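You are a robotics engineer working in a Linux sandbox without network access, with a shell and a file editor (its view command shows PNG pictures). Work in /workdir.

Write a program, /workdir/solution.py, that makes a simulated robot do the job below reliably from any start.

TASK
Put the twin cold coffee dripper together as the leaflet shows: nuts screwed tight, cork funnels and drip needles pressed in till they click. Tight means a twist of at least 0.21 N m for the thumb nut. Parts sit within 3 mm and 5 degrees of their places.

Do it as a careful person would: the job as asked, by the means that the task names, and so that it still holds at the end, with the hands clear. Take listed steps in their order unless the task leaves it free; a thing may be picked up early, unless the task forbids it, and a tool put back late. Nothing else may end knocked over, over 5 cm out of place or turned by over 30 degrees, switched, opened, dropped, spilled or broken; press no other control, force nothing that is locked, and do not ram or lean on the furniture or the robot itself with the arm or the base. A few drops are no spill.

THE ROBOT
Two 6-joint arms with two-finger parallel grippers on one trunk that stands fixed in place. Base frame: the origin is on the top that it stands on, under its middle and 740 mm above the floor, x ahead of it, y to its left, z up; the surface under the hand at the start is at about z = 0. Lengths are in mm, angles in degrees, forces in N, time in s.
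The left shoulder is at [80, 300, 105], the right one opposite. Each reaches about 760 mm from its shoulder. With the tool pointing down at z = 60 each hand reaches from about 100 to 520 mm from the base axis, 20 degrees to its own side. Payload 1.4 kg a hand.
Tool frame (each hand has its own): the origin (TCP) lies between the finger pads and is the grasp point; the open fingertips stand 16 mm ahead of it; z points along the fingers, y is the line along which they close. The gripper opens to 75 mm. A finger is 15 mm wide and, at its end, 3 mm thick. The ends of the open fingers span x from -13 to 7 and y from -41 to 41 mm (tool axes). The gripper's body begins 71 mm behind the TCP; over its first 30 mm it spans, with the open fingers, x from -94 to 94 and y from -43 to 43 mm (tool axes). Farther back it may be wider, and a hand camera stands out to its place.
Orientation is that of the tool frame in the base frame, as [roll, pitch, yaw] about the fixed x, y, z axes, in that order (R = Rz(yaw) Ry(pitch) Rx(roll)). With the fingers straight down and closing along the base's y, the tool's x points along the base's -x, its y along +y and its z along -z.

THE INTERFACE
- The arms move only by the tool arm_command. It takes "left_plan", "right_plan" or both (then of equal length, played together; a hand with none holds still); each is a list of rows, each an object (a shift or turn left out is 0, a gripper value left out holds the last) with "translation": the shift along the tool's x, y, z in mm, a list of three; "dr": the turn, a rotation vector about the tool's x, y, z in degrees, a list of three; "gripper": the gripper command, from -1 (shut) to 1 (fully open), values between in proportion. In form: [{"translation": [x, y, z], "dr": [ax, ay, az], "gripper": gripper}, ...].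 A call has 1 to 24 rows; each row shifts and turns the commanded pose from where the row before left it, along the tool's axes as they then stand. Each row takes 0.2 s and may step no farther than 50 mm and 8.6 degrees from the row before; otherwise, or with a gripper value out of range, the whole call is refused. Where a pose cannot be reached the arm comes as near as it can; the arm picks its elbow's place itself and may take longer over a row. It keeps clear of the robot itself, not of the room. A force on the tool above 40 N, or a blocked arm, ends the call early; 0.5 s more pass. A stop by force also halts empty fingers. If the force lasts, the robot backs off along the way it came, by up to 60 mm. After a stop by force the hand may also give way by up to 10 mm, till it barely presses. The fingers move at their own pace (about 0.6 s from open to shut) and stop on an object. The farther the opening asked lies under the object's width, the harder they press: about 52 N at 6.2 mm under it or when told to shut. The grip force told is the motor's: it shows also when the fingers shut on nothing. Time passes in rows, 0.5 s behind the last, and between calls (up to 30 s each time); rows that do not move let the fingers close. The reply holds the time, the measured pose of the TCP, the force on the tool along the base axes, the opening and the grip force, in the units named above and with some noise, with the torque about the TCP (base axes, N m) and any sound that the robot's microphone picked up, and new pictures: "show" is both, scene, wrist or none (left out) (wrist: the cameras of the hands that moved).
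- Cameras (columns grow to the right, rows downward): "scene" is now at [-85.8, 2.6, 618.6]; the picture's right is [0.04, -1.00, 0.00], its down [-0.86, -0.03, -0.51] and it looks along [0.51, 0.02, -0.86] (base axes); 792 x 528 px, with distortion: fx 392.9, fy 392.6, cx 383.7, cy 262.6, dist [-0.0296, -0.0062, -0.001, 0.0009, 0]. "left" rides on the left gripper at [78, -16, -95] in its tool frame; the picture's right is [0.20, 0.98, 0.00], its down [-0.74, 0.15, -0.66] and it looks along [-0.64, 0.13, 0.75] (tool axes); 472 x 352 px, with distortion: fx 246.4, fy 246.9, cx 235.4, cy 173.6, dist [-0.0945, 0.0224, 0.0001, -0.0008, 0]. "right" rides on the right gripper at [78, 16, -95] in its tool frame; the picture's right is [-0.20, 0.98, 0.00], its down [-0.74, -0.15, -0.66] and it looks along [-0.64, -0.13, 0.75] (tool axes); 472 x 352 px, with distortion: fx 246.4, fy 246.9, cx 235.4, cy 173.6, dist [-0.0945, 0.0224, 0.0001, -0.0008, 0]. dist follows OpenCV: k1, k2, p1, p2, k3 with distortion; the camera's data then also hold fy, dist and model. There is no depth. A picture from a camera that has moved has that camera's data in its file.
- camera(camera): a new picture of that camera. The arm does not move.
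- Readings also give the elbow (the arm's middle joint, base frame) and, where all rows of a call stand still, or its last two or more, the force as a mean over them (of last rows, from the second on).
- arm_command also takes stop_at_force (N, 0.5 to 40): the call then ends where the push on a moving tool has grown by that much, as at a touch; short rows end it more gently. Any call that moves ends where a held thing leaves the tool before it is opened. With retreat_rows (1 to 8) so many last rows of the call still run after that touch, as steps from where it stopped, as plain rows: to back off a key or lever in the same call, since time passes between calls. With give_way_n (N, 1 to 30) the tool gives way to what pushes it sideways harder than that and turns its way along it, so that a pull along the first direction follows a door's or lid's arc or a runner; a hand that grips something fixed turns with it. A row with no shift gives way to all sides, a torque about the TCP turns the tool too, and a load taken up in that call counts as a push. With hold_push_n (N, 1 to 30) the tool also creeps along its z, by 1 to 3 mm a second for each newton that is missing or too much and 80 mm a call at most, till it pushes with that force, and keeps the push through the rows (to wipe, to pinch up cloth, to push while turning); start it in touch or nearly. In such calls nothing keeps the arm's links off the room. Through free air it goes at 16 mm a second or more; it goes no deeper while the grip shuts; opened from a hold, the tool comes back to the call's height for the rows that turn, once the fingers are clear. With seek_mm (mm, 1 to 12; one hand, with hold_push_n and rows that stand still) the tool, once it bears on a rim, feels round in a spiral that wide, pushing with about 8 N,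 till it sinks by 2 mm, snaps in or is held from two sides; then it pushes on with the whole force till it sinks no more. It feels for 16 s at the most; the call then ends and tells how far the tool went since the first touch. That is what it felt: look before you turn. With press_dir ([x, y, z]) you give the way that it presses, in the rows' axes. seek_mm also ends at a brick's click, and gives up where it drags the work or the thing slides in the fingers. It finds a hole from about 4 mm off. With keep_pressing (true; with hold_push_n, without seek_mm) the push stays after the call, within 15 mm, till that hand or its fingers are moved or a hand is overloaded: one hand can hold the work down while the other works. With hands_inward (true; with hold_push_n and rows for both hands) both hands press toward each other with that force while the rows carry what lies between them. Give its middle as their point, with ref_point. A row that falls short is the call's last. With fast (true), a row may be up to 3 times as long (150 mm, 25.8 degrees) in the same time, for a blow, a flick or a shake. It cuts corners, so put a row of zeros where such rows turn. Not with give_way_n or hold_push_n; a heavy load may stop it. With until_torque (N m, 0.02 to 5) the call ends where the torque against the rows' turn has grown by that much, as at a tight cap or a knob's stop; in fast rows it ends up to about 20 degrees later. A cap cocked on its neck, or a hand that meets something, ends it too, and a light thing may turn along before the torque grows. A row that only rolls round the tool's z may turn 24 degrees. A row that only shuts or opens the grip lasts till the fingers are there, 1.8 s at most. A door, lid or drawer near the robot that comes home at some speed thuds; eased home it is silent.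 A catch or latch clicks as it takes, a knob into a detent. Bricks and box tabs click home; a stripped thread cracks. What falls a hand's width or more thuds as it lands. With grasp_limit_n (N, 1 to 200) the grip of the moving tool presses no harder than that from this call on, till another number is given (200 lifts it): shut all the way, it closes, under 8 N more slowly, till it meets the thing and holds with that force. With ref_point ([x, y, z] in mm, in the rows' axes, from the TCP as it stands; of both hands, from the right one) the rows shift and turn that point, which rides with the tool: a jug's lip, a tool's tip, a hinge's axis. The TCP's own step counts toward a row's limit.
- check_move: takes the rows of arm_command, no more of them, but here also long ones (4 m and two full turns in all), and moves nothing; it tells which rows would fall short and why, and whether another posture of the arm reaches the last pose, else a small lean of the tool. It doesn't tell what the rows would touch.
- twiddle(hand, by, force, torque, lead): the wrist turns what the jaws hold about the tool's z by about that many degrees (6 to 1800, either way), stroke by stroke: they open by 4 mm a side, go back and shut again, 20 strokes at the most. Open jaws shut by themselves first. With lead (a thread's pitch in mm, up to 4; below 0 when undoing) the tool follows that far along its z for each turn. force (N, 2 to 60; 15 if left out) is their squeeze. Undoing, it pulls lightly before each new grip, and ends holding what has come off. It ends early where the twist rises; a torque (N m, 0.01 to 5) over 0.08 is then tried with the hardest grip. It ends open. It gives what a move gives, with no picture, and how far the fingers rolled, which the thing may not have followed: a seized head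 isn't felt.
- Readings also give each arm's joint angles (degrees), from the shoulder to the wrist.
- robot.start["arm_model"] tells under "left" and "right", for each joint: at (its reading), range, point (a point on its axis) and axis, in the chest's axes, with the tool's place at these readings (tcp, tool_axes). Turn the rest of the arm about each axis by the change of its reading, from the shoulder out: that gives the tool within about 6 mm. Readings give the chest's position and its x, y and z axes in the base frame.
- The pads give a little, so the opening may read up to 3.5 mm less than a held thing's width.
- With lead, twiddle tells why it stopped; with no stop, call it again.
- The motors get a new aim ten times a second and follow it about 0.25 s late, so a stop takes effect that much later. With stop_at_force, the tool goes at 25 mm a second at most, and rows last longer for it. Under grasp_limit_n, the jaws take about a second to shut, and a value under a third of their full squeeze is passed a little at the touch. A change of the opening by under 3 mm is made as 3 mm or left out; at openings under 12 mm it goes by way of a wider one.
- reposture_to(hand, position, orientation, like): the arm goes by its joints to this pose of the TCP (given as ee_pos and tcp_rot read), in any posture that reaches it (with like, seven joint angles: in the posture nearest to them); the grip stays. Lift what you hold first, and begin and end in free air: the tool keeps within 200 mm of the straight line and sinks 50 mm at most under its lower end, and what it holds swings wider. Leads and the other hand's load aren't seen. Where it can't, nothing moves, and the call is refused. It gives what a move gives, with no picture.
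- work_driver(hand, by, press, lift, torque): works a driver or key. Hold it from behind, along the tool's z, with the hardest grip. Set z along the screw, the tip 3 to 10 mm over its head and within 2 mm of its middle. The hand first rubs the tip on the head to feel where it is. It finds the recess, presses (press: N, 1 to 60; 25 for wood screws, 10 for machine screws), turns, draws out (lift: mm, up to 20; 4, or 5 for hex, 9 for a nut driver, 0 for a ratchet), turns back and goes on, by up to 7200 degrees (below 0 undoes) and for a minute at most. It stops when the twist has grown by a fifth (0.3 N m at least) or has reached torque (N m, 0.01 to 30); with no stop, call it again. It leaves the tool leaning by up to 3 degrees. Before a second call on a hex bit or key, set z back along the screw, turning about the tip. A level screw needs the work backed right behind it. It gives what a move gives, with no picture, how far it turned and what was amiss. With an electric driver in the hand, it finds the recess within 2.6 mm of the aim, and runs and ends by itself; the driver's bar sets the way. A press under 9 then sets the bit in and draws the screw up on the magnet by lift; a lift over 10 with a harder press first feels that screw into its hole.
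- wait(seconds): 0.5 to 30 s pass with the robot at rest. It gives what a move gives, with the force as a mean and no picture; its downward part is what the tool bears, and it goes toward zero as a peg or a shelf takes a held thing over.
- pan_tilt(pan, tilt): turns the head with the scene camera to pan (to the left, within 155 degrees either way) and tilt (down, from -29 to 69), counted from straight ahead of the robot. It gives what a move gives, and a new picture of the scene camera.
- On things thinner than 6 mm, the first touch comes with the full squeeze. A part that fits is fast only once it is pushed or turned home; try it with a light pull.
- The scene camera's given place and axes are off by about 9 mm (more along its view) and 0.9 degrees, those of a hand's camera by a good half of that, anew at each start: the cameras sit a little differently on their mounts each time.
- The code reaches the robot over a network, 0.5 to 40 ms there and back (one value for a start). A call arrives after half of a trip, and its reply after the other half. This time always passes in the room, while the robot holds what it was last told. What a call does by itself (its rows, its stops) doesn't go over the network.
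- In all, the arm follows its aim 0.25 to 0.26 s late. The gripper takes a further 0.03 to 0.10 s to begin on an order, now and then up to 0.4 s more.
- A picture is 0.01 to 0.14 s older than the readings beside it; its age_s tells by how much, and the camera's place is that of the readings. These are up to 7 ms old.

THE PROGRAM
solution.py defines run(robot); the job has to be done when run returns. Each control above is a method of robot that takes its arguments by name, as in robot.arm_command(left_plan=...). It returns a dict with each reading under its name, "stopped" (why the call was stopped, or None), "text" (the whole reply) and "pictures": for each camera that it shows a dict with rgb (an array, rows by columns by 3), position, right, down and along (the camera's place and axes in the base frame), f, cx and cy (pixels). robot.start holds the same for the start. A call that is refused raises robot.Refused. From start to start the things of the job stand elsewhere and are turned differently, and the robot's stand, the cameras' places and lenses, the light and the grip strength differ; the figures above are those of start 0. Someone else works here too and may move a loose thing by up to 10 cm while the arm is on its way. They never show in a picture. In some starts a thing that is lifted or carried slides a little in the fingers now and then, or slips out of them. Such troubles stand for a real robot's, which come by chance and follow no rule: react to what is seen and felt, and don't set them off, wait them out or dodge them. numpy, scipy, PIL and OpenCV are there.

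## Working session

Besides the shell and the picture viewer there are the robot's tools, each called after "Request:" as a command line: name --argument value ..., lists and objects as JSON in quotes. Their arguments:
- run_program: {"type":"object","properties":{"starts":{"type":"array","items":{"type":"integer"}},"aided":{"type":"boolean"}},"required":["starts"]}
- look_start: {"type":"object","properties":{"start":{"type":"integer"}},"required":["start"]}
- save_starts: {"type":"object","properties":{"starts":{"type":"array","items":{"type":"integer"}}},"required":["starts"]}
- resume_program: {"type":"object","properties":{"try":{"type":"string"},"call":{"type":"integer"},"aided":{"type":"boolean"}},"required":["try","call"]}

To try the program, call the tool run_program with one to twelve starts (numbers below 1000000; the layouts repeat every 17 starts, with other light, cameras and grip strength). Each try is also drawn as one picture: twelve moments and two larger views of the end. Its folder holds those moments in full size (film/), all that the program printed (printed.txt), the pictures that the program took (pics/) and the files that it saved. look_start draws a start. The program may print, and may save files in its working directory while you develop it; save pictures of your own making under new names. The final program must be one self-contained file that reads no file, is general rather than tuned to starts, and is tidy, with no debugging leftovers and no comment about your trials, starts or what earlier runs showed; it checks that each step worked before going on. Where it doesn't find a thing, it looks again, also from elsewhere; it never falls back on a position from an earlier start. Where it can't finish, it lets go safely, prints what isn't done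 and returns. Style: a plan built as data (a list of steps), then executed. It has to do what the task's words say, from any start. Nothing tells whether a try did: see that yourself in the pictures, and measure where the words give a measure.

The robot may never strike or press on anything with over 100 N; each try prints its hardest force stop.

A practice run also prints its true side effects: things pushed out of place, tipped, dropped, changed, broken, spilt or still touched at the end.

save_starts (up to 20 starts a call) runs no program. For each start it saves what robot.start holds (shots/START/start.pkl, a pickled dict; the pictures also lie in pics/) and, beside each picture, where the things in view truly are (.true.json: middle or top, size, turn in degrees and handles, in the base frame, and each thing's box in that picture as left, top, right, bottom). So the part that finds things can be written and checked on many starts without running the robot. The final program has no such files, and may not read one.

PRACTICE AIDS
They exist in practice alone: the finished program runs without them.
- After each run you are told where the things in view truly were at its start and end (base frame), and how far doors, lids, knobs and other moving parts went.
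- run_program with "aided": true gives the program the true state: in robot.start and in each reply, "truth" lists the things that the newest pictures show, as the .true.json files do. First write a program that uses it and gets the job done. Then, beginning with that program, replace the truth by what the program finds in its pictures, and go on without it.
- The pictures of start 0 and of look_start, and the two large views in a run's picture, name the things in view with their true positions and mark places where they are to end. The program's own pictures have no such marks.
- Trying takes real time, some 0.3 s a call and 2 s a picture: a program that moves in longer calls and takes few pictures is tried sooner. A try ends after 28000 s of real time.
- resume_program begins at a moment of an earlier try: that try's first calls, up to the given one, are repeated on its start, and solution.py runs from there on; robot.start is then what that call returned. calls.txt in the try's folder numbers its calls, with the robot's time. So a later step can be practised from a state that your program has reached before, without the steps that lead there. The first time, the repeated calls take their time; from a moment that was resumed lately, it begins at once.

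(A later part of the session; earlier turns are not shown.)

View /tmp/m.jpg

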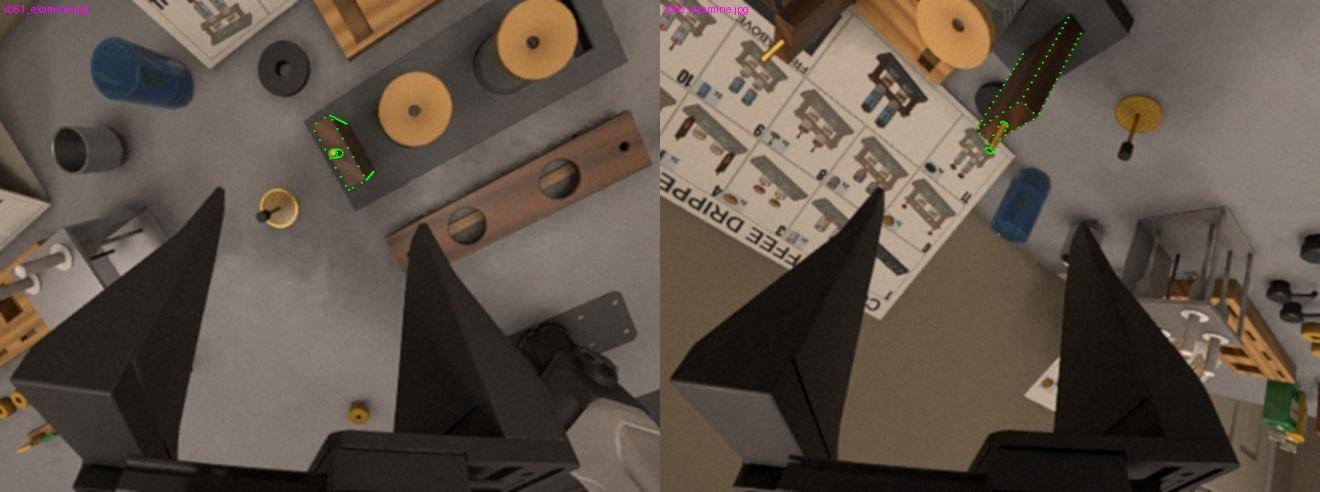

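```bash
cd /workdir; cat dev/rel.py; python3 dev/rel.py 047; for s in 17 18 21 22 24; do echo == $s; awk '/STEP fit the left flask/{c=1} /STEP fit the left cork/{c=0} c' runs/047_start$s/log.txt | grep -E "^(STEP|take|goal|lower|shove|VERIFY|INSPECT|bring|poise|locate|   truth)" | awk '/^bring/{b=1} /^STEP/{b=0;print} /^take/{print} b' | cut -c1-200; done
```

```text
import sys,glob,re,numpy as np
np.set_printoptions(precision=1,suppress=True,linewidth=200,floatmode='fixed',sign=' ')
Y0=[-30,70,70,270,-80,270,-230,170,70,270,20,-30,70,270,270,170,270]
arr=lambda s:np.array([float(x) for x in re.findall(r'-?\d+\.?\d*(?:e-?\d+)?',s)])
rows=[]
for f in sorted(sum([glob.glob(f'/workdir/runs/{p}*/log.txt') for p in sys.argv[1].split(',')],[])):
    n=int(re.search(r'start(\d+)',f)[1]);y0=Y0[n%17];T=open(f).read()
    m=re.search(r'thing base (\[.*?\])',T)
    if not m: continue
    off=arr(m[1])[:2]-[370,y0];seen=set()
    for blk in T.split('STEP ')[1:]:
        name=blk.split(' state')[0]
        if name in seen or not name.startswith('fit') or 'goal' not in blk: continue
        seen.add(name);kind=name.split()[-1];pre=blk[:blk.index('\ngoal')].splitlines();tr=[i for i,l in enumerate(pre) if 'truth' in l]
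        if not tr: continue
        l=pre[tr[-1]];b=arr(l.split('believed-true')[1])[:3];tilt=arr(l.split('tilt')[1])[0]
        if len(pre)>tr[-1]+1 and pre[tr[-1]+1].startswith('SLID'): b=b+arr(pre[tr[-1]+1])
        g=arr(blk[blk.index('\ngoal'):].splitlines()[1])[3:6]
        if abs(b).max()>30: continue
        hd=arr([x for x in pre if x.startswith('bring')][-1])[1];c,s=np.cos(np.radians(hd)),np.sin(np.radians(hd));R=np.array([[c,s],[-s,c]])
        rows.append((kind,n,R@(b[:2]-off),b[2],R@g[:2],g[2],R@(off+g[:2]-b[:2]),g[2]-b[2],tilt,blk.count('\ngoal')))
print('kind start | load err (along,across,z) | locate | relative err | tilt pecks')
for k in 'flask cork leg shelf nut cup filter tank needle lid'.split():
    R=[r for r in rows if r[0]==k]
    if not R: continue
    if len(sys.argv)>2:
        for r in R: print(f'  {k:7s}{r[1]:3d}',np.r_[r[2],r[3]],np.r_[r[4],r[5]],np.r_[r[6],r[7]],r[8],r[9])
    A=np.array([np.r_[r[2],r[3],r[4],r[5],r[6],r[7]] for r in R]);print(f'{k:7s}n={len(R):2d} mean',A.mean(0),'sd',A.std(0))
kind start | load err (along,across,z) | locate | relative err | tilt pecks
flask  n=19 mean [ 2.4 -0.0 -1.7 -0.3  0.2 -1.0 -2.7  0.2  0.7] sd [ 2.0  1.0  1.4  1.1  1.1  0.6  2.2  0.4  1.1]
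cork   n= 9 mean [-0.1 -0.3 -0.4  0.1 -0.4 -1.3  0.2 -0.1 -0.9] sd [ 1.1  0.7  1.5  1.2  0.8  0.4  0.9  0.6  1.4]
leg    n=14 mean [ 0.1  0.1  0.7  0.5  0.1 -0.0  0.4  0.0 -0.7] sd [ 1.5  1.1  1.0  1.6  1.0  0.9  1.6  0.3  1.4]
shelf  n= 4 mean [ 0.7  0.9  1.2  1.1 -1.7 -0.3  0.4 -2.6 -1.6] sd [ 0.6  0.9  0.4  1.1  1.8  0.5  1.7  2.1  0.3]
nut    n= 4 mean [ 0.7 -0.3 -0.4 -0.2 -0.0  0.0 -1.0  0.3  0.4] sd [ 0.4  0.8  0.4  0.9  0.7  0.2  1.0  0.5  0.4]
cup    n= 8 mean [-0.0 -0.2  0.0 -0.2 -0.4  0.1 -0.1 -0.2  0.1] sd [ 1.1  1.3  1.0  0.9  0.8  0.5  1.8  0.7  1.0]
filter n= 8 mean [-0.6 -0.2  0.3 -0.6 -0.9  0.1 -0.0 -0.7 -0.3] sd [ 1.1  1.2  0.7  0.5  1.6  0.5  0.9  0.7  0.6]
tank   n= 7 mean [ 3.8 -0.1  0.1 -0.4 -0.7 -0.1 -4.2 -0.6 -0.2] sd [ 3.7  1.3  1.6  0.7  1.9  0.4  3.4  0.9  1.6]
needle n= 3 mean [ 1.4  1.2 -0.8 -0.7  1.2 -0.3 -2.1 -0.0  0.5] sd [ 1.4  0.6  0.1  1.7  1.1  0.4  0.6  0.6  0.5]
lid    n= 5 mean [ 0.8  1.3 -0.3  4.4  3.9 -0.1  3.6  2.6  0.2] sd [ 0.8  1.1  0.6  5.5  5.9  0.5  5.5  6.8  0.8]
== 17
STEP fit the left flask state_21.pkl sim 83.2 real 147
take flask [118.62 -48.72  -0.  ] right 57.87 15.0 70.0 to [376.81  21.86  19.  ] 0.0
bring 28.38 39.69
   truth flask [351.0, 2.0, 149.0] [113.0, 186.0] tilt 1 yaw -96.0 | believed-true [9.49 4.39] -4.0 tilt 0.1
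   truth flask [367.0, 18.0, 78.0] [42.0, 114.0] tilt 1 yaw -96.0 | believed-true [9.61 3.58] -4.8 tilt 0.3
locate [ 0.24 -0.45 -2.45  0.45 -0.49 -0.29] 0.92 {}
goal [0. 0. 0.] [ 0.26 -0.43 -2.45  0.45 -0.49 -0.29]
poise [-1.37 -1.19 -4.61]
poise [-0.98 -0.07 -2.43]
poise [-1.17 -0.25 -2.13]
poise [0.09 0.13 1.05]
lower [ 1.04  1.66 -0.79  0.22 -0.11  0.07] -2.0 3.0
locate [-0.65  0.28 -1.55 -0.08 -0.12 -0.28] 0.9 {}
VERIFY fit the left flask [ 0.96  1.37 -5.67 -1.37  2.62 -0.  ] 0.45 0.47
   truth flask [369.0, 20.0, 55.0] [19.0, 91.0] tilt 0 yaw -96.0 | believed-true [7.81 1.86] 0.0 tilt 0.0
STEP fit the right flask state_37.pkl sim 119.0 real 200
take flask [ 238.66 -330.23   -0.  ] right 53.88 15.0 -40.0 to [376.27 -78.14  19.  ] 0.0
bring 29.48 29.69
   truth flask [345.0, -95.0, 148.0] [112.0, 185.0] tilt 1 yaw -16.0 | believed-true [10.54  4.31] -3.2 tilt 0.5
   truth flask [364.0, -82.0, 77.0] [40.0, 113.0] tilt 1 yaw -16.0 | believed-true [10.77  3.38] -3.3 tilt 0.3
locate [ 0.73 -1.29 -1.82  0.36 -0.43 -0.25] 0.88 {}
goal [0. 0. 0.] [ 0.74 -1.29 -1.82  0.36 -0.43 -0.25]
poise [-1.39 -0.7  -0.79]
poise [ 0.12 -0.11 -0.93]
shove 4 3.37
lower [-0.23  0.08  2.67  0.03 -0.12 -0.  ] -2.0 3.0
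locate [-0.3   0.21 -0.48  0.05  0.2  -0.08] 0.89 {}
VERIFY fit the right flask [-2.91  0.83  1.85  2.4   4.32 -0.  ] 0.57 0.65
   truth flask [370.0, -81.0, 57.0] [18.0, 97.0] tilt 6 yaw -16.0 | believed-true [6.27 2.86] 1.0 tilt 0.0
== 18
STEP fit the left flask state_22.pkl sim 85.4 real 132
take flask [ 134.58 -145.62   -0.  ] left 58.84 15.0 -80.0 to [374.05 122.84  19.  ] 0.0
bring 29.42 -29.99
   truth flask [349.0, 133.0, 150.0] [114.0, 187.0] tilt 1 yaw -35.0 | believed-true [7.75 1.14] -2.4 tilt 0.5
   truth flask [365.0, 124.0, 74.0] [37.0, 110.0] tilt 0 yaw -35.0 | believed-true [ 7.67 -0.45] -2.4 tilt 0.2
locate [ 0.82 -1.05 -0.89 -0.16 -0.05  0.03] 0.76 {}
goal [0. 0. 0.] [ 0.82 -1.06 -0.88 -0.16 -0.05  0.03]
poise [-0.04  0.94  2.01]
poise [-0.37  0.49 -1.41]
lower [ 1.48 -0.77 -0.24 -0.26 -0.46  0.15] -2.0 3.0
locate [ 0.87  0.05 -0.61 -0.25  0.05  0.09] 0.78 {}
VERIFY fit the left flask [-0.52 -0.22 -2.14  2.63  1.21  0.  ] 0.32 0.37
   truth flask [369.0, 120.0, 55.0] [19.0, 91.0] tilt 0 yaw -35.0 | believed-true [5.05 2.84] 0.0 tilt 0.0
STEP fit the right flask state_37.pkl sim 119.9 real 176
take flask [150.02 186.54  -0.  ] left 51.7 8.0 -20.0 to [374.06  22.84  19.  ] 0.0
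take flask [150.02 186.54  -0.  ] right 53.33 15.0 130.0 to [374.06  22.84  19.  ] 0.0
take flask [143.51 194.01  -0.  ] right 52.09 22.0 140.0 to [374.06  22.84  19.  ] 0.0
bring 29.42 50.01
   truth flask [343.0, -8.0, 147.0] [111.0, 183.0] tilt 0 yaw 153.0 | believed-true [7.74 6.54] -1.7 tilt 0.4
   truth flask [365.0, 15.0, 72.0] [36.0, 109.0] tilt 1 yaw 153.0 | believed-true [6.7  6.98] -1.9 tilt 0.4
locate [-0.06 -0.21 -1.21  0.19 -0.31  0.03] 0.9 {}
goal [0. 0. 0.] [-0.05 -0.2  -1.21  0.19 -0.31  0.03]
poise [-2.15 -0.87 -1.62]
poise [-0.49  0.16 -0.23]
shove 4 4.13
lower [-0.88  0.27  3.38  0.08  0.33  0.06] -2.0 3.0
   truth flask [365.0, 13.0, 62.0] [26.0, 98.0] tilt 0 yaw 152.0 | believed-true [7.05 7.18] -1.8 tilt 0.5
locate [ 0.2  -0.43 -0.59  0.22 -0.31  0.  ] 0.91 {}
goal [-1.03  0.54  0.  ] [ 0.21 -0.43 -0.59  0.22 -0.31  0.  ]
poise [-1.12 -0.69 -3.92]
poise [-1.85 -1.22 -2.15]
poise [ 0.17 -0.5  -2.9 ]
shove 4 4.1
lower [-0.85 -0.41  3.4   0.1  -0.22  0.04] -2.0 3.0
   truth flask [367.0, 14.0, 69.0] [33.0, 106.0] tilt 1 yaw 152.0 | believed-true [6.55 7.76] -1.2 tilt 0.7
locate [-0.55  0.21 -0.51  0.2  -0.36  0.11] 0.9 {}
goal [ 0.17 -1.13  0.  ] [-0.55  0.21 -0.51  0.2  -0.36  0.11]
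poise [0.93 1.24 5.21]
poise [1.35 1.21 3.42]
poise [0.1  0.36 1.48]
shove 4 3.43
lower [-0.59 -1.01  2.3  -0.1   0.18 -0.03] -2.0 3.0
locate [ 1.28 -1.   -0.34  0.21 -0.17 -0.07] 0.87 {}
VERIFY fit the right flask [ 3.83 -1.86 -0.04 -3.4  -7.03 -0.  ] 0.29 0.42
   truth flask [369.0, 19.0, 58.0] [18.0, 97.0] tilt 6 yaw 152.0 | believed-true [5.06 3.84] 1.0 tilt 0.0
   truth flask [369.0, 19.0, 58.0] [18.0, 97.0] tilt 6 yaw 152.0 | believed-true [5.89 6.68] 1.3 tilt 0.0
INSPECT [ 0.83  2.85  0.26  0.    0.   -0.  ]
== 21
STEP fit the left flask state_21.pkl sim 84.2 real 127
take flask [278.5  271.53  -0.  ] left 55.73 15.0 -10.0 to [374.33 -27.41  19.  ] 0.0
bring 29.33 -50.07
   truth flask [343.0, 3.0, 141.0] [100.0, 181.0] tilt 9 yaw 138.0 | believed-true [4.85 1.38] 4.3 tilt 9.0
   truth flask [368.0, -23.0, 70.0] [33.0, 106.0] tilt 1 yaw 138.0 | believed-true [4.06 0.82] 0.0 tilt 0.3
locate [-0.5  -0.86 -0.75 -0.24 -0.59 -0.19] 0.89 {}
goal [0. 0. 0.] [-0.49 -0.86 -0.75 -0.24 -0.59 -0.19]
poise [-1.02  3.74 -0.96]
poise [-1.13  2.01  0.43]
poise [ 1.18 -0.95 -0.99]
poise [-2.35  0.48  0.22]
poise [-0.26 -1.58  1.  ]
lower [ 0.85  0.28  0.43 -0.   -0.3   0.21] -2.0 3.0
locate [ 0.98  1.34 -1.03 -0.14  0.04 -0.02] 0.9 {}
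VERIFY fit the left flask [-3.29 -1.97 -1.75  0.23  5.38  0.  ] 0.41 0.4
   truth flask [369.0, -31.0, 55.0] [19.0, 91.0] tilt 0 yaw 137.0 | believed-true [5.33 3.59] 0.0 tilt 0.0
STEP fit the right flask state_43.pkl sim 136.4 real 191
take flask [ 171.14 -213.17   -0.  ] left 54.5 30.0 -80.0 to [ 374.21 -127.41   19.  ] 0.0
bring 29.34 -50.07
   truth flask [337.0, -93.0, 143.0] [106.0, 179.0] tilt 1 yaw 37.0 | believed-true [6.02 0.16] -0.4 tilt 1.0
   truth flask [363.0, -127.0, 73.0] [37.0, 109.0] tilt 1 yaw 37.0 | believed-true [7.49 0.66] -1.1 tilt 0.5
locate [ 1.65  1.34  0.   -0.04 -0.14  0.14] 0.93 {}
goal [0. 0. 0.] [ 1.64  1.34  0.   -0.04 -0.14  0.14]
poise [-4.06  2.6  -0.1 ]
poise [-1.71  1.53 -1.96]
poise [ 0.64 -1.52  0.75]
poise [-0.26 -1.   -0.1 ]
poise [-0.97  0.79 -3.53]
shove 4 3.92
lower [-0.76  1.41  3.11  0.17 -0.07  0.  ] -2.0 3.0
   truth flask [369.0, -126.0, 71.0] [35.0, 107.0] tilt 0 yaw 37.0 | believed-true [8.05 0.64] -0.8 tilt 0.2
locate [ 1.78  1.47  0.5   0.01 -0.13  0.14] 0.86 {}
goal [-1.03  0.54  0.  ] [ 1.78  1.48  0.5   0.01 -0.13  0.14]
poise [0.27 0.86 0.58]
poise [-0.52  0.99 -0.63]
poise [ 0.97 -0.15 -0.98]
poise [-0.25  0.83 -3.12]
shove 4 3.17
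lower [-1.18  0.87  2.64  0.05 -0.15 -0.2 ] -2.0 3.0
locate [-0.25  0.65  0.06 -0.38  0.09 -0.09] 0.82 {}
VERIFY fit the right flask [ 0.61  2.64  2.36  5.52 -1.17  0.  ] 0.31 0.51
   truth flask [370.0, -129.0, 58.0] [18.0, 97.0] tilt 6 yaw 37.0 | believed-true [4.21 1.59] 1.0 tilt 0.0
== 22
STEP fit the left flask state_25.pkl sim 104.4 real 169
take flask [130.51 485.01   0.  ] left 57.11 15.0 100.0 to [372.43 330.33  19.  ] 0.0
bring 29.34 10.29
   truth flask [345.0, 316.0, 146.0] [110.0, 182.0] tilt 0 yaw 150.0 | believed-true [ 3.75 10.65] -2.1 tilt 0.7
   truth flask [368.0, 318.0, 74.0] [38.0, 111.0] tilt 1 yaw 150.0 | believed-true [ 2.98 10.92] -1.8 tilt 0.0
locate [-1.18  0.89 -1.54  0.04 -0.56  0.07] 0.92 {}
goal [0. 0. 0.] [-1.16  0.89 -1.55  0.04 -0.56  0.07]
poise [-2.71  0.17 -2.14]
poise [0.49 0.54 0.27]
lower [ 1.64  0.56  1.41  0.06 -0.44 -0.13] -2.0 3.0
locate [-0.4   0.05 -1.05 -0.36 -0.26 -0.18] 0.9 {}
VERIFY fit the left flask [-1.01  2.12 -6.71 -3.68  1.23 -0.  ] 0.48 0.44
   truth flask [371.0, 321.0, 55.0] [19.0, 91.0] tilt 0 yaw 150.0 | believed-true [1.43 9.33] -0.0 tilt 0.0
   truth flask [371.0, 321.0, 55.0] [19.0, 91.0] tilt 0 yaw 150.0 | believed-true [ 2.42 10.25] -0.1 tilt 0.0
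INSPECT [ 0.98  0.92 -0.11  0.    0.    0.  ]
STEP fit the right flask state_41.pkl sim 145.2 real 222
take flask [363.07 -34.41  -0.  ] left 52.01 15.0 0.0 to [372.94 230.34  19.  ] 0.0
bring 29.35 -9.71
   truth flask [346.0, 225.0, 149.0] [113.0, 186.0] tilt 1 yaw 21.0 | believed-true [8.37 9.65] -2.7 tilt 0.9
   truth flask [365.0, 222.0, 76.0] [40.0, 112.0] tilt 0 yaw 21.0 | believed-true [ 7.9  10.28] -3.7 tilt 0.4
locate [-1.73  0.99 -0.41 -0.3  -0.18  0.22] 0.9 {}
goal [0. 0. 0.] [-1.73  0.98 -0.42 -0.3  -0.18  0.22]
poise [-1.86  1.17 -1.64]
poise [-0.27  1.   -0.64]
poise [0.72 0.25 0.37]
lower [ 0.59  0.7   2.08  0.1  -0.2  -0.04] -2.0 3.0
locate [-1.43 -0.57  0.01 -0.26 -0.15 -0.05] 0.83 {}
VERIFY fit the right flask [-2.93  0.42  0.36  0.27  8.35  0.  ] 0.39 0.48
   truth flask [369.0, 220.0, 58.0] [18.0, 97.0] tilt 6 yaw 20.0 | believed-true [ 3.94 10.34] 1.0 tilt 0.0
   truth flask [369.0, 220.0, 58.0] [18.0, 97.0] tilt 6 yaw 20.0 | believed-true [ 6.16 10.19] 1.1 tilt 0.0
INSPECT [ 2.22 -0.15  0.11  0.    0.    0.  ]
== 24
STEP fit the left flask state_23.pkl sim 97.9 real 162
take flask [110.8  460.25   0.  ] left 55.23 15.0 100.0 to [371.42 217.46  19.  ] 0.0
bring 29.33 -10.4
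   truth flask [342.0, 226.0, 145.0] [109.0, 182.0] tilt 0 yaw 38.0 | believed-true [ 6.3  -3.33] -3.3 tilt 0.6
   truth flask [364.0, 220.0, 75.0] [39.0, 112.0] tilt 1 yaw 38.0 | believed-true [ 6.31 -2.25] -3.6 tilt 0.1
locate [ 0.05  1.56 -0.88 -0.13 -0.25 -0.14] 0.91 {}
goal [0. 0. 0.] [ 0.05  1.56 -0.89 -0.13 -0.25 -0.14]
poise [-0.25 -0.63  2.42]
lower [-0.76 -0.02  1.92  0.12  0.    0.08] -2.0 3.0
locate [-0.52 -0.09 -0.33 -0.23 -0.06 -0.18] 0.86 {}
VERIFY fit the left flask [ 0.14 -0.89  1.08 -4.23 -0.66 -0.  ] 0.46 0.56
   truth flask [369.0, 220.0, 58.0] [18.0, 97.0] tilt 6 yaw 38.0 | believed-true [ 2.42 -2.54] 1.0 tilt 0.0
   truth flask [369.0, 220.0, 58.0] [18.0, 97.0] tilt 6 yaw 38.0 | believed-true [ 4.47 -2.21] 1.9 tilt 0.0
INSPECT [2.05 0.33 0.92 0.   0.   0.  ]
STEP fit the right flask state_38.pkl sim 139.0 real 216
take flask [ 307.89 -140.05    0.  ] left 56.19 22.0 -90.0 to [370.72 117.47  19.  ] 0.0
take flask [ 237.23 -168.71    0.  ] left 49.8 45.0 -50.0 to [370.72 117.47  19.  ] 0.0
bring 28.86 -40.4
   truth flask [307.0, 176.0, 142.0] [105.0, 179.0] tilt 2 yaw 153.0 | believed-true [ 4.95 -5.84] 1.9 tilt 1.7
   truth flask [366.0, 126.0, 70.0] [33.0, 106.0] tilt 1 yaw 153.0 | believed-true [ 3.84 -6.26] 0.8 tilt 0.9
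locate [-1.59  0.4   0.01  0.14  0.28  0.08] 0.91 {}
goal [0. 0. 0.] [-1.59  0.4   0.02  0.14  0.28  0.08]
poise [-2.53  2.32 -0.96]
poise [-1.46  1.29 -1.2 ]
poise [-2.28  1.38 -1.78]
poise [-0.21 -0.74  0.33]
shove 4 3.47
lower [ 2.46 -2.63  1.53 -0.44 -0.73  0.11] -2.0 3.0
locate [-1.28  2.    0.64  0.03  0.14  0.08] 0.96 {}
VERIFY fit the right flask [ 0.55 -2.   -1.38  1.08  1.3   0.  ] 0.33 0.33
   truth flask [369.0, 121.0, 55.0] [19.0, 91.0] tilt 0 yaw 153.0 | believed-true [ 1.72 -3.53] -0.0 tilt 0.0
   truth flask [369.0, 121.0, 55.0] [19.0, 91.0] tilt 0 yaw 153.0 | believed-true [ 0.85 -2.5 ] -0.4 tilt 0.0
INSPECT [-0.86  1.03 -0.39  0.   -0.    0.  ]
```

```bash
cd /workdir; python3 dev/rel.py 039; python3 dev/rel.py 043;  python3 dev/rel.py 047 v | grep -E "flask|tank|lid"; grep -n "def pinpoint" -A22 /tmp/src_ctx8/*.py | cut -d- -f3- | cut -c1-200; grep -n '"flask"\|"tank"' /tmp/src_ctx8/*.py | cut -c1-220
```

```text
kind start | load err (along,across,z) | locate | relative err | tilt pecks
flask  n=15 mean [ 0.9 -0.2 -0.5 -0.5  0.1 -0.9 -1.4  0.3 -0.4] sd [ 0.9  1.1  1.0  0.7  1.1  0.5  0.7  0.5  1.0]
cork   n= 5 mean [-0.1  0.8 -0.5 -0.4  1.1 -1.0 -0.3  0.4 -0.4] sd [ 0.3  0.3  0.4  0.6  0.8  0.1  0.5  0.7  0.3]
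leg    n= 8 mean [ 1.4  1.1 -1.0 -1.3  0.8  0.1 -2.7 -0.3  1.0] sd [ 0.7  0.9  0.9  0.9  0.8  0.4  0.8  0.2  0.8]
shelf  n= 4 mean [-0.2 -0.2  0.5  1.8 -0.1 -1.8  2.0  0.1 -2.3] sd [ 1.7  0.6  0.4  1.2  2.1  0.9  2.7  1.5  1.1]
nut    n= 4 mean [-0.2 -0.4  0.0 -0.3 -0.1  0.2 -0.1  0.4  0.1] sd [ 1.3  0.7  1.3  0.5  0.4  1.0  1.7  0.8  0.7]
cup    n= 8 mean [-0.1  0.8  0.2 -0.6  0.6 -0.2 -0.5 -0.1 -0.3] sd [ 1.0  1.1  0.6  1.2  1.2  0.7  0.8  0.2  0.4]
filter n= 8 mean [ 0.8  0.5  0.1 -1.1  0.7 -0.5 -1.9  0.2 -0.6] sd [ 1.2  1.1  0.7  0.6  1.2  0.2  1.2  0.8  0.7]
tank   n= 8 mean [-0.2  0.5  1.1 -0.6  0.9 -0.8 -0.4  0.4 -1.9] sd [ 1.1  1.7  0.7  1.2  1.8  0.7  0.6  0.4  0.6]
needle n= 4 mean [ 0.2  1.4 -0.4 -0.9  1.5 -0.7 -1.1  0.1 -0.2] sd [ 1.5  1.8  0.7  1.5  2.1  0.7  0.7  0.5  0.5]
lid    n= 6 mean [ 0.9  0.1  0.0  1.0  0.5 -0.3  0.1  0.4 -0.3] sd [ 1.6  1.4  0.6  1.1  1.8  0.3  2.0  0.6  0.6]
kind start | load err (along,across,z) | locate | relative err | tilt pecks
flask  n=23 mean [ 1.3  0.1 -0.7 -0.5  0.2 -0.9 -1.7  0.1 -0.1] sd [ 2.2  1.2  1.9  1.0  1.1  0.5  2.5  0.4  1.8]
cork   n=11 mean [ 0.6 -0.1 -0.7 -0.1  0.0 -1.0 -0.6  0.2 -0.3] sd [ 0.8  1.1  0.4  1.1  1.6  0.3  0.6  0.7  0.5]
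leg    n=19 mean [ 1.8  0.4  0.6 -0.8  0.4  0.3 -2.6 -0.1 -0.4] sd [ 1.4  1.3  2.9  1.2  1.3  0.4  1.1  0.5  2.8]
shelf  n= 8 mean [ 0.6  0.1  0.9  1.8 -0.9 -2.1  1.1 -1.0 -3.0] sd [ 0.7  1.1  0.6  1.2  2.1  2.8  1.4  1.2  2.7]
nut    n= 8 mean [ 0.8 -0.1  0.8  0.8  0.0  0.1 -0.0  0.1 -0.6] sd [ 3.9  1.2  2.7  0.6  1.4  1.0  3.7  0.4  2.6]
cup    n=13 mean [-0.2  0.2 -0.0 -0.3  0.3 -0.2 -0.1  0.1 -0.1] sd [ 1.1  1.1  0.6  1.2  1.5  0.6  0.6  0.7  0.5]
filter n=12 mean [ 0.5  0.0  0.1 -0.9  0.0 -0.1 -1.3 -0.0 -0.2] sd [ 1.1  1.3  0.7  0.7  1.3  0.3  0.8  0.7  0.7]
tank   n=10 mean [-0.2 -0.0  0.9 -0.6  0.2 -0.4 -0.4  0.2 -1.3] sd [ 1.1  1.1  0.9  1.0  1.4  0.5  1.1  0.5  0.9]
needle n= 4 mean [ 0.5  1.9 -0.3 -0.5  2.1 -0.2 -1.0  0.2  0.2] sd [ 0.7  0.7  0.6  0.6  0.4  0.3  0.9  0.4  0.6]
lid    n= 8 mean [ 1.8  1.4  0.5  1.2  1.5 -0.1 -0.5  0.1 -0.6] sd [ 1.4  0.8  0.3  0.8  1.1  0.3  1.9  0.7  0.3]
  flask   17 [ 3.5 -0.6 -4.8] [-0.1 -0.5 -2.5] [-3.5  0.1  2.3] 1.0 1
  flask   17 [ 4.4 -0.8 -3.3] [ 0.0 -1.5 -1.8] [-4.4 -0.7  1.5] 1.0 1
  flask   18 [ 4.8 -1.0 -2.4] [ 1.2 -0.5 -0.9] [-3.5  0.5  1.5] 0.0 1
  flask   18 [ 4.9  0.6 -1.9] [-0.2 -0.1 -1.2] [-5.1 -0.7  0.7] 1.0 3
  flask   19 [ 0.5  1.6 -1.8] [-0.8  1.6 -1.1] [-1.3  0.0  0.7] 0.0 1
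  flask   20 [-1.0  0.9 -1.5] [-0.9  0.7 -1.4] [ 0.1 -0.1  0.1] 0.0 1
  flask   20 [ 3.1  1.2 -0.5] [-2.3  1.3 -0.7] [-5.4  0.1 -0.2] 1.0 1
  flask   21 [ 1.2 -1.3  0.0] [ 0.3 -0.9 -0.8] [-0.9  0.4 -0.8] 1.0 1
  flask   21 [ 3.5  1.2 -1.1] [ 0.0  2.1  0.0] [-3.5  0.9  1.1] 1.0 2
  flask   22 [ 0.4  0.5 -1.8] [-1.0  1.1 -1.6] [-1.4  0.6  0.2] 1.0 1
  flask   22 [ 5.2  0.8 -3.7] [-1.9  0.7 -0.4] [-7.0 -0.2  3.3] 0.0 1
  flask   23 [ 0.5 -0.7 -1.5] [-1.1  0.1 -1.4] [-1.6  0.8  0.1] 0.0 1
  flask   23 [-0.4 -1.8  0.1] [-2.2 -1.3 -0.4] [-1.8  0.5 -0.5] 1.0 1
  flask   24 [ 5.1  1.2 -3.6] [-0.2  1.5 -0.9] [-5.3  0.3  2.7] 1.0 1
  flask   24 [ 4.5 -1.0  0.8] [-1.5 -0.7  0.0] [-6.0  0.3 -0.8] 1.0 1
  flask   25 [ 2.4 -0.1 -0.9] [ 2.0 -0.1 -1.0] [-0.4  0.0 -0.1] 1.0 1
  flask   25 [ 1.9 -1.5 -2.2] [ 1.4 -2.0 -1.7] [-0.5 -0.5  0.5] 0.0 1
  flask   26 [ 0.6  0.8 -1.6] [ 0.6  1.3 -1.1] [-0.0  0.5  0.5] 0.0 1
  flask   26 [ 0.6 -0.1 -1.0] [ 0.0  0.4 -0.3] [-0.6  0.4  0.7] 1.0 1
flask  n=19 mean [ 2.4 -0.0 -1.7 -0.3  0.2 -1.0 -2.7  0.2  0.7] sd [ 2.0  1.0  1.4  1.1  1.1  0.6  2.2  0.4  1.1]
  tank    17 [ 5.2 -0.4 -0.6] [-0.6 -2.3 -0.1] [-5.8 -1.9  0.5] 0.0 7
  tank    17 [-3.0 -2.1  3.5] [-0.4 -3.5 -0.3] [ 2.6 -1.4 -3.8] 2.0 2
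  tank    21 [ 3.6 -0.5  0.7] [-1.5 -1.7  0.5] [-5.1 -1.2 -0.2] 1.0 5
  tank    25 [-0.1  0.0  0.2] [-1.4 -0.7 -0.1] [-1.3 -0.8 -0.3] 0.0 2
  tank    25 [ 8.7 -1.0 -2.1] [ 0.3 -0.7 -0.7] [-8.4  0.3  1.4] 1.0 8
  tank    26 [ 5.4  1.9  0.1] [-0.1  2.1 -0.2] [-5.5  0.2 -0.3] 1.0 7
  tank    26 [ 6.6  1.4 -1.1] [ 0.7  1.8  0.4] [-5.9  0.5  1.5] 1.0 8
tank   n= 7 mean [ 3.8 -0.1  0.1 -0.4 -0.7 -0.1 -4.2 -0.6 -0.2] sd [ 3.7  1.3  1.6  0.7  1.9  0.4  3.4  0.9  1.6]
  lid     17 [ 0.6  1.5 -0.4] [ 0.8  0.1 -0.1] [ 0.2 -1.4  0.3] 0.0 2
  lid     17 [ 0.6 -0.6  0.2] [ 15.0  15.6   0.7] [ 14.4  16.2   0.5] 0.0 2
  lid     25 [-0.3  0.9 -0.8] [-0.0  0.4 -0.5] [ 0.3 -0.5  0.3] 0.0 2
  lid     26 [ 2.0  2.1 -0.9] [ 1.9  2.0  0.2] [-0.1 -0.0  1.1] 0.0 2
  lid     26 [ 1.3  2.8  0.6] [ 4.6  1.6 -0.6] [ 3.2 -1.2 -1.2] 0.0 2
lid    n= 5 mean [ 0.8  1.3 -0.3  4.4  3.9 -0.1  3.6  2.6  0.2] sd [ 0.8  1.1  0.6  5.5  5.9  0.5  5.5  6.8  0.8]
/tmp/src_ctx8/e_finding.py:100:def pinpoint(views, thing, others):
    """The pose of a thing in terms of the arm that took some pictures of it, whose idea of the table's level may be off."""
    seen = copy(thing)

    def assign(values):
        seen.pose = thing.pose @ standing(*values)

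    pairs = [(view.suited_to(thing.kind), seen) for view in views]
    values, _ = adjust(pairs, [other for other in others if other is not thing], assign, [3, 3, 1.5, 0.01 if thing.shape.round else 2], (4, 3, 2, 1.5))
    DEV("pinpoint", values)
    return seen.pose
/tmp/src_ctx8/b_shapes.py:102:    "flask": Shape([Round(27, 0, 72)], clear=True),
/tmp/src_ctx8/b_shapes.py:109:    "tank": Shape([Round(28, 7, 95), Round(22.5, 0, 7)], clear=True),
/tmp/src_ctx8/c_vision.py:31:        if kind != "flask":
/tmp/src_ctx8/e_finding.py:31:    "tank": Look(ring(18, 25, 75), (-0.75, -0.33, -0.29), (0.35, 0.12, 0.12)),
/tmp/src_ctx8/e_finding.py:37:    "flask": Look(ring(16, 12, 50), (-0.17, -0.038, 0.03), (0.25, 0.02, 0.025)),
/tmp/src_ctx8/f_survey.py:13:LOOSE_KINDS = ("tank", "cork", "filter", "lid", "flask", "cup", "nut")
/tmp/src_ctx8/f_survey.py:14:SURE = {"cup": 0.46, "flask": 0.28, "tank": 0.42}  # credit from which a find counts, where it is less than usual
/tmp/src_ctx8/g_grasping.py:34:    "flask": Hold(60, 4, 53.5, 75, 30, (15, 22, 8, 30, 38, 45, 52)),
/tmp/src_ctx8/g_grasping.py:41:    "tank": Hold(62, 4, 55.5, 75, 25, (35, 42, 28, 50, 56)),
/tmp/src_ctx8/h_plan.py:26:    "flask": Seat(STATIONS, 19, (5,), "base", 0.8, shove=4, lead=0.7),
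/tmp/src_ctx8/h_plan.py:27:    "cork": Seat(STATIONS, 83.5, (7.5,), "flask", 0.3, ("flask",), stop=6, rest=6.5, fastening="press", handle="cork's top"),
/tmp/src_ctx8/h_plan.py:33:    "tank": Seat(STATIONS, 179, (24, 7), "cup", 0.8, ("shelf", "filter", "cup")),
/tmp/src_ctx8/h_plan.py:34:    "needle": Seat(STATIONS, 212, (62, 16), "tank", 0.3, ("cup", "tank"), shove=0, lead=0.5, rest=1, fastening="press"),
/tmp/src_ctx8/h_plan.py:35:    "lid": Seat(STATIONS, 267, (34, 7.5), "tank", 0.4, ("needle", "tank"), stop=5),
```

```bash
cd /workdir; for s in 25 26 17; do echo == $s; grep "thing base" runs/047_start$s/log.txt; awk '/STEP fit the left tank/{c=1} /STEP fit the left needle/{c=0} c' runs/047_start$s/log.txt | grep -E "^(STEP|take|review|pinpoint|settle|gripped|inhand|SLID|bring|   truth|TROUBLE|goal|   pic.*look)" | awk '/^goal/{b=1} /^STEP/{b=0} !b' | cut -c1-200; done
```

```text
== 25
   thing base [368.51  71.32  -0.  ] -0.2
STEP fit the left tank state_383.pkl sim 886.5 real 1387
take tank [339.07 350.22  -0.  ] left 54.61 35.0 10.0 to [368.66 121.32 179.  ] 0.0
review tank [339.07 350.22  -0.  ] [2.52 0.15 0.  ] 0.74
review tank [341.59 350.37  -0.  ] [1.5  0.21 0.  ] 0.71
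pinpoint [-1.7  -0.38  0.89]
   pic v124_look.jpg
   truth tank [340.0, 349.0, 48.0] [0.0, 95.0] tilt 0 yaw -116.0 | believed-true [1.39 1.2 ] 0.9 tilt 0.0
settle [-1.14  2.84  0.42] [0.5, 0.4, 0.2]
settle [-0.8   1.09 -1.26] [0.1, 1.2, 2.2]
settle [-0.78  0.16 -1.07] [-0.2, 0.8, 1.2]
gripped 54.9 [-1.8   0.21 -1.01  0.23 -0.   -0.04]
inhand [0.38 0.09 0.64 0.18 0.17 0.  ] 87.35 [ 2.15  0.08  0.76  0.18  3.27 -0.01] 72.08
   truth tank [280.0, 338.0, 151.0] [102.0, 199.0] tilt 2 yaw -116.0 | believed-true [0.12 1.5 ] 1.7 tilt 1.4
bring 28.34 -30.17
inhand [0.42 0.08 0.64 0.14 0.24 0.  ] 87.97 [-1.98  0.08 -2.83 -0.13 -8.23 -0.02] 76.6
   truth tank [350.0, 130.0, 280.0] [232.0, 328.0] tilt 0 yaw -156.0 | believed-true [-2.18  1.76] 0.2 tilt 0.8
inhand [0.33 0.1  0.64 0.06 0.18 0.  ] 86.26 [-0.32  0.07 -1.1  -0.29 -3.94 -0.02] 82.03
   truth tank [364.0, 123.0, 257.0] [209.0, 305.0] tilt 0 yaw -156.0 | believed-true [-1.57  1.41] 0.2 tilt 0.6
STEP fit the right tank state_410.pkl sim 934.0 real 1455
take tank [ 70.92 -90.08  -0.  ] left 52.25 35.0 -170.0 to [368.37  21.32 179.  ] 0.0
review tank [ 70.92 -90.08  -0.  ] [-2.95 -4.06  0.  ] 0.68
review tank [ 67.96 -94.15  -0.  ] [-8.57 -2.15  0.  ] 0.5
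   pic v134_look.jpg
take tank [ 59.39 -96.3   -0.  ] left 48.59 35.0 -170.0 to [368.37  21.32 179.  ] 0.0
review tank [ 59.39 -96.3   -0.  ] [3.97 2.13 0.  ] 0.52
review tank [ 63.36 -94.17  -0.  ] [-3.75 -1.99  0.  ] 0.55
pinpoint [ 0.86  0.36 -0.29]
   pic v136_look.jpg
   truth tank [73.0, -97.0, 48.0] [0.0, 95.0] tilt 0 yaw 117.0 | believed-true [-12.53   1.2 ] -0.3 tilt 0.0
settle [-0.89  0.86  3.33] [0.3, -0.1, 1.5]
settle [-1.24  3.52 -4.8 ] [-1.6, 3.3, -0.2]
settle [ 0.25 -1.53 -0.58] [1.1, -2.8, 1.1]
gripped 54.6 [-0.34 -1.52 -0.69 -0.08  0.09 -0.12]
inhand [-0.08  0.42  2.29 -0.26  0.38 -0.  ] 75.48 [-0.19  0.34  3.   -0.37  1.75  0.01] 81.87
   truth tank [131.0, -57.0, 153.0] [97.0, 209.0] tilt 19 yaw 118.0 | believed-true [-10.17   0.42] 10.2 tilt 18.7
bring 27.91 -50.17
inhand [ 1.95  0.13  1.79 -0.01  1.79  0.  ] 75.06 [-0.57 -0.08  3.54  0.03  1.67 -0.  ] 75.0
   truth tank [340.0, 48.0, 280.0] [228.0, 332.0] tilt 10 yaw -123.0 | believed-true [ 5.09 -4.25] 3.3 tilt 8.8
inhand [ 0.85  0.24  1.52 -0.1   2.14  0.  ] 82.42 [-1.71  0.    3.71  0.03  1.51 -0.  ] 86.71
   truth tank [362.0, 31.0, 257.0] [209.0, 305.0] tilt 1 yaw -123.0 | believed-true [ 3.31 -5.97] -2.1 tilt 0.3
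STEP fit the right tank state_477.pkl sim 1036.2 real 1639
take tank [ 323.22 -165.42   -0.  ] left 57.72 35.0 -60.17 to [368.37  21.32 179.  ] 0.0
review tank [ 323.22 -165.42   -0.  ] [-5.42  7.73  0.  ] 0.68
review lid [ 443.29 -147.6    -0.  ] [-2.14  2.32  0.  ] 0.83
take tank [ 317.8 -157.7   -0. ] left 57.72 35.0 -60.17 to [368.37  21.32 179.  ] 0.0
review tank [ 317.8 -157.7   -0. ] [ 1.27 -2.63  0.  ] 0.55
review lid [ 441.15 -145.27   -0.  ] [ 0.47 -0.99  0.  ] 0.85
review tank [ 319.07 -160.32   -0.  ] [ 1.13 -0.65  0.  ] 0.54
pinpoint [ 0.68 -1.35 -1.02]
   pic v160_look.jpg
   truth tank [320.0, -159.0, 48.0] [0.0, 95.0] tilt 0 yaw -134.0 | believed-true [ 0.88 -3.33] -1.0 tilt 0.0
settle [0.21 0.03 7.77] [0.6, -1.1, 1.0]
settle [-0.74  0.97 -1.98] [-0.9, 1.3, 0.5]
settle [-0.55  0.67 -1.67] [-0.5, 0.8, 0.4]
gripped 55.2 [-1.59 -0.04 -0.93  0.07 -0.15  0.04]
inhand [-2.79 -0.16  0.89 -0.13  2.46  0.01] 94.16 [-2.2  -0.21  1.27 -0.12  4.12  0.01] 72.86
   truth tank [292.0, -109.0, 147.0] [99.0, 195.0] tilt 1 yaw -134.0 | believed-true [ 1.52 -2.94] 0.0 tilt 1.2
bring 26.88 -50.17
inhand [-2.69 -0.16  1.04 -0.28  2.36  0.01] 86.84 [ 2.47  0.    2.26  0.11  1.74 -0.  ] 75.42
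   truth tank [349.0, 42.0, 285.0] [233.0, 337.0] tilt 9 yaw -123.0 | believed-true [ 1.97 -1.44] 4.4 tilt 9.1
inhand [-2.95 -0.17  1.17 -0.21  2.41  0.01] 93.09 [ 2.33  0.06  2.25 -0.04  1.99  0.  ] 82.4
   truth tank [366.0, 27.0, 261.0] [213.0, 309.0] tilt 0 yaw -123.0 | believed-true [ 0.8 -2.9] -1.4 tilt 0.3
== 26
   thing base [373.16 271.77  -0.  ] 0.1
STEP fit the left tank state_347.pkl sim 758.1 real 1180
take tank [497.26 -26.26   0.  ] left 58.47 35.0 -40.0 to [373.12 321.77 179.  ] 0.0
review tank [497.26 -26.26   0.  ] [-0.54  0.87  0.  ] 0.62
review tank [496.72 -25.39   0.  ] [-0.57  0.26  0.  ] 0.63
pinpoint [ 0.4  -0.33 -0.34]
   pic v119_look.jpg
   truth tank [494.0, -27.0, 48.0] [0.0, 95.0] tilt 0 yaw -59.0 | believed-true [2.55 1.55] -0.3 tilt 0.0
settle [0.78 0.51 8.39] [0.4, 0.4, 1.4]
TROUBLE fit the left tank the left hand has come down on something
STEP fit the left tank state_353.pkl sim 768.8 real 1192
take tank [496.15 -25.13   0.  ] left 57.36 35.0 -10.0 to [373.12 321.77 179.  ] 0.0
review tank [496.15 -25.13   0.  ] [1.59 0.39 0.  ] 0.7
review lid [467.26  65.48   0.  ] [-0.25  2.8   0.  ] 0.87
review tank [497.74 -24.74   0.  ] [ 3.82  2.51 -0.  ] 0.5
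pinpoint [ 2.13 -0.8  -1.82]
   pic v121_look.jpg
   truth tank [494.0, -27.0, 48.0] [0.0, 95.0] tilt 0 yaw -59.0 | believed-true [9.69 3.97] -1.8 tilt 0.0
settle [-0.26 -1.26  9.3 ] [1.9, -1.2, 1.8]
TROUBLE fit the left tank the left hand has come down on something
STEP fit the left tank state_359.pkl sim 778.4 real 1203
take tank [339.16 573.3   -0.  ] left 58.51 35.0 50.0 to [373.12 321.77 179.  ] 0.0
review tank [339.16 573.3   -0.  ] [-0.43  2.17 -0.  ] 0.62
review tank [338.72 575.48  -0.  ] [-0.09  0.64  0.  ] 0.52
pinpoint [ 1.03  2.02 -0.97]
   pic v123_look.jpg
   truth tank [337.0, 571.0, 48.0] [0.0, 95.0] tilt 0 yaw -70.0 | believed-true [2.67 7.14] -1.0 tilt 0.0
settle [0.93 0.16 6.59] [2.0, 0.3, 0.2]
settle [ 0.25 -0.26  0.01] [1.2, 0.5, 2.1]
gripped 55.0 [-0.06  0.35 -0.05  0.03  0.36  0.07]
inhand [-2.29  0.07  0.43  0.03  2.61 -0.  ] 82.12 [-2.28  0.22  0.34 -0.31  3.17  0.01] 83.81
   truth tank [295.0, 528.0, 145.0] [96.0, 194.0] tilt 2 yaw -70.0 | believed-true [4.92 4.69] 1.0 tilt 2.1
bring 29.22 10.05
inhand [-2.41  0.01  0.56 -0.01  2.31 -0.  ] 79.97 [-2.16  0.05  0.54  0.09  2.96 -0.01] 80.87
   truth tank [348.0, 315.0, 282.0] [234.0, 330.0] tilt 1 yaw -110.0 | believed-true [7.68 3.61] 0.5 tilt 0.5
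inhand [-2.29 -0.    0.41  0.08  2.55 -0.  ] 81.45 [-2.05  0.03  0.5   0.11  3.04 -0.01] 82.06
   truth tank [362.0, 316.0, 262.0] [214.0, 310.0] tilt 1 yaw -110.0 | believed-true [8.12 4.57] 0.1 tilt 0.6
STEP fit the right tank state_401.pkl sim 839.0 real 1308
take tank [501.56 -22.23   0.  ] left 56.47 35.0 10.0 to [373.21 221.77 179.  ] 0.0
review tank [501.56 -22.23   0.  ] [ 0.23 -1.7   0.  ] 0.65
review lid [467.01  68.29   0.  ] [1.37 1.45 0.  ] 0.84
review tank [501.8  -23.93   0.  ] [1.05 1.59 0.  ] 0.61
pinpoint [ 1.15  0.42 -0.76]
   pic v143_look.jpg
   truth tank [494.0, -27.0, 48.0] [0.0, 95.0] tilt 0 yaw -59.0 | believed-true [9.99 5.07] -0.8 tilt 0.0
settle [-0.76 -1.3  -1.02] [3.0, -2.9, 1.2]
settle [ 0.12 -0.67 -4.48] [2.9, -3.7, 1.0]
settle [-0.39 -0.17 -2.97] [3.2, -3.6, 1.1]
gripped 55.4 [-0.66 -2.07  2.33 -0.11 -0.13  0.06]
inhand [-2.71  0.    2.22 -0.46  2.12  0.02] 86.01 [2.39 0.08 2.79 0.24 0.85 0.  ] 80.31
   truth tank [418.0, -25.0, 154.0] [101.0, 206.0] tilt 9 yaw -59.0 | believed-true [11.27  3.62] 5.6 tilt 9.2
bring 29.33 -9.95
inhand [-2.9   0.04  2.4  -0.16  2.03  0.01] 85.4 [ 2.27 -0.23  2.77  0.07  1.05 -0.02] 80.12
   truth tank [344.0, 223.0, 287.0] [239.0, 335.0] tilt 1 yaw -79.0 | believed-true [10.14  2.27] -1.7 tilt 0.4
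inhand [-2.42  0.1   2.36 -0.26  1.97  0.01] 83.73 [ 2.13 -0.13  2.79  0.18  1.14 -0.01] 78.33
   truth tank [360.0, 220.0, 263.0] [215.0, 312.0] tilt 1 yaw -78.0 | believed-true [9.9  1.97] -1.1 tilt 0.6
STEP fit the right tank state_455.pkl sim 919.5 real 1446
take tank [321.8   37.54   0.  ] left 57.92 35.0 -59.95 to [373.21 221.77 179.  ] 0.0
review tank [321.8   37.54   0.  ] [-3.1   2.35  0.  ] 0.65
review lid [468.38  69.74   0.  ] [-0.38 -1.01  0.  ] 0.84
review tank [318.7   39.89   0.  ] [ 0.38 -3.7   0.  ] 0.52
pinpoint [ 0.39 -0.07 -0.36]
   pic v166_look.jpg
   truth tank [313.0, 40.0, 48.0] [0.0, 95.0] tilt 0 yaw -108.0 | believed-true [ 6.47 -3.88] -0.4 tilt 0.0
settle [ 0.78 -0.01  5.36] [1.8, 0.5, 1.5]
settle [-0.08  0.46 -0.73] [0.0, 1.5, 1.2]
gripped 55.4 [-0.48 -0.19 -1.58 -0.04 -0.07  0.15]
inhand [-2.6  -0.16  1.1  -0.09  2.77  0.01] 78.58 [-2.42 -0.07  1.04 -0.1   3.24  0.01] 80.5
   truth tank [281.0, 90.0, 148.0] [99.0, 196.0] tilt 2 yaw -108.0 | believed-true [ 6.9  -2.07] 1.1 tilt 1.8
bring 29.34 -9.95
inhand [ 2.29 -0.23  1.86 -0.25  0.65 -0.01] 80.22 [ 0.71 -0.31  2.4   0.16 -0.27  0.  ] 81.61
   truth tank [345.0, 222.0, 284.0] [236.0, 332.0] tilt 0 yaw -59.0 | believed-true [9.07 2.05] -0.7 tilt 0.6
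inhand [ 0.19 -0.07  1.89 -0.01  0.64  0.  ] 85.65 [ 0.49 -0.29  2.44  0.38 -0.21  0.  ] 84.39
   truth tank [361.0, 219.0, 261.0] [213.0, 308.0] tilt 0 yaw -59.0 | believed-true [9.08 2.44] -1.1 tilt 0.7
== 17
   thing base [376.54 -28.14  -0.  ] -0.3
STEP fit the left tank state_416.pkl sim 896.6 real 1406
take tank [509.61 275.47   0.  ] left 57.15 35.0 10.0 to [376.81  21.86 179.  ] 0.0
review tank [509.61 275.47   0.  ] [1.62 2.65 0.  ] 0.65
review tank [511.23 278.12   0.  ] [3.95 0.1  0.  ] 0.54
pinpoint [ 1.56  0.53 -1.1 ]
   pic v136_look.jpg
   truth tank [506.0, 275.0, 48.0] [0.0, 95.0] tilt 0 yaw -175.0 | believed-true [10.75  3.75] -1.1 tilt 0.0
settle [ 1.07 -0.53  6.65] [0.3, -1.2, 1.0]
settle [-0.2  -0.83 -0.07] [0.5, -0.4, 1.1]
gripped 55.3 [-0.36  0.82 -0.42 -0.11  0.14  0.01]
inhand [-1.93 -0.23  0.25  0.15  2.88  0.  ] 79.89 [-2.06 -0.06  0.24  0.12  3.5  -0.01] 85.17
   truth tank [445.0, 268.0, 144.0] [96.0, 193.0] tilt 2 yaw -175.0 | believed-true [11.25  1.42] -0.0 tilt 2.1
bring 29.38 -40.31
inhand [-2.28 -0.3  -1.75  0.34 -0.18  0.01] 80.19 [-2.31 -0.18  0.25  0.42  3.52 -0.02] 80.37
   truth tank [350.0, 42.0, 282.0] [230.0, 334.0] tilt 10 yaw 135.0 | believed-true [ 9.4  -2.24] 4.7 tilt 9.4
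inhand [-2.35 -0.2  -1.74  0.31 -0.3   0.01] 74.13 [-2.42 -0.15  0.33  0.52  3.28 -0.03] 82.48
   truth tank [365.0, 26.0, 260.0] [212.0, 307.0] tilt 0 yaw 135.0 | believed-true [10.22 -1.84] -0.6 tilt 0.4
STEP fit the right tank state_463.pkl sim 962.5 real 1535
take tank [ 656.09 -325.24    0.  ] right 43.53 50.0 10.0 to [376.27 -78.14 179.  ] 0.0
review tank [ 656.09 -325.24    0.  ] [-3.58 -0.63 -0.  ] 0.69
review tank [ 652.5  -325.87    0.  ] [2.56 1.15 0.  ] 0.38
pinpoint [ 2.99 -0.16 -3.49]
   pic v156_look.jpg
   truth tank [653.0, -326.0, 48.0] [0.0, 95.0] tilt 0 yaw -99.0 | believed-true [5.05 1.12] -3.5 tilt 0.0
settle [-0.56  0.22 13.59] [0.5, 0.4, 1.7]
TROUBLE fit the right tank the right hand has come down on something
STEP fit the right tank state_472.pkl sim 985.3 real 1558
take tank [ 655.06 -324.72    0.  ] right 46.15 56.0 -0.0 to [376.27 -78.14 179.  ] 0.0
review tank [ 655.06 -324.72    0.  ] [-1.14 -1.4   0.  ] 0.66
review tank [ 653.92 -326.12    0.  ] [-1.24  1.28  0.  ] 0.46
pinpoint [ 5.35 -0.95 -3.32]
   pic v158_look.jpg
   truth tank [653.0, -326.0, 48.0] [0.0, 95.0] tilt 0 yaw -99.0 | believed-true [5.03 0.21] -3.3 tilt 0.0
settle [ 1.65 -0.93 11.42] [-0.2, 0.0, 1.6]
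TROUBLE fit the right tank the right hand has come down on something
STEP fit the right tank state_478.pkl sim 994.6 real 1569
take tank [ 652.68 -324.84    0.  ] right 39.66 35.0 -0.0 to [376.27 -78.14 179.  ] 0.0
review tank [ 652.68 -324.84    0.  ] [ 2.55 -0.67  0.  ] 0.45
review tank [ 655.23 -325.51    0.  ] [-4.06  0.78  0.  ] 0.5
pinpoint [ 2.51 -0.68 -1.89]
   pic v160_look.jpg
   truth tank [653.0, -326.0, 48.0] [0.0, 95.0] tilt 0 yaw -99.0 | believed-true [0.68 0.59] -1.9 tilt 0.0
settle [-1.92 -0.68 -9.97] [8.0, -1.0, 1.1]
settle [ 0.68 -0.31  0.56] [6.9, -0.3, 1.1]
gripped 54.9 [-0.52 -0.17  0.53 -0.05  0.07 -0.09]
inhand [ 2.44  0.01 -0.99 -0.29 -0.06  0.  ] 79.04 [-1.8  -0.15  0.12 -0.01 -4.11  0.  ] 79.01
   truth tank [592.0, -323.0, 155.0] [107.0, 202.0] tilt 0 yaw -99.0 | believed-true [ 2.8  -1.44] -0.4 tilt 0.2
bring 29.37 29.69
inhand [ 1.89  0.19 -0.69 -0.37 -1.22 -0.  ] 90.96 [ 0.32 -0.03 -0.22 -0.11 -2.82 -0.01] 92.25
   truth tank [357.0, -84.0, 279.0] [230.0, 327.0] tilt 1 yaw -69.0 | believed-true [ 4.22 -1.06] 3.3 tilt 0.8
inhand [ 1.85  0.2  -0.68 -0.34 -1.2  -0.  ] 93.3 [ 0.74 -0.09 -1.42 -0.13 -3.33 -0.01] 90.32
   truth tank [369.0, -77.0, 255.0] [206.0, 304.0] tilt 2 yaw -69.0 | believed-true [ 4.98 -1.41] 3.5 tilt 1.2
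```

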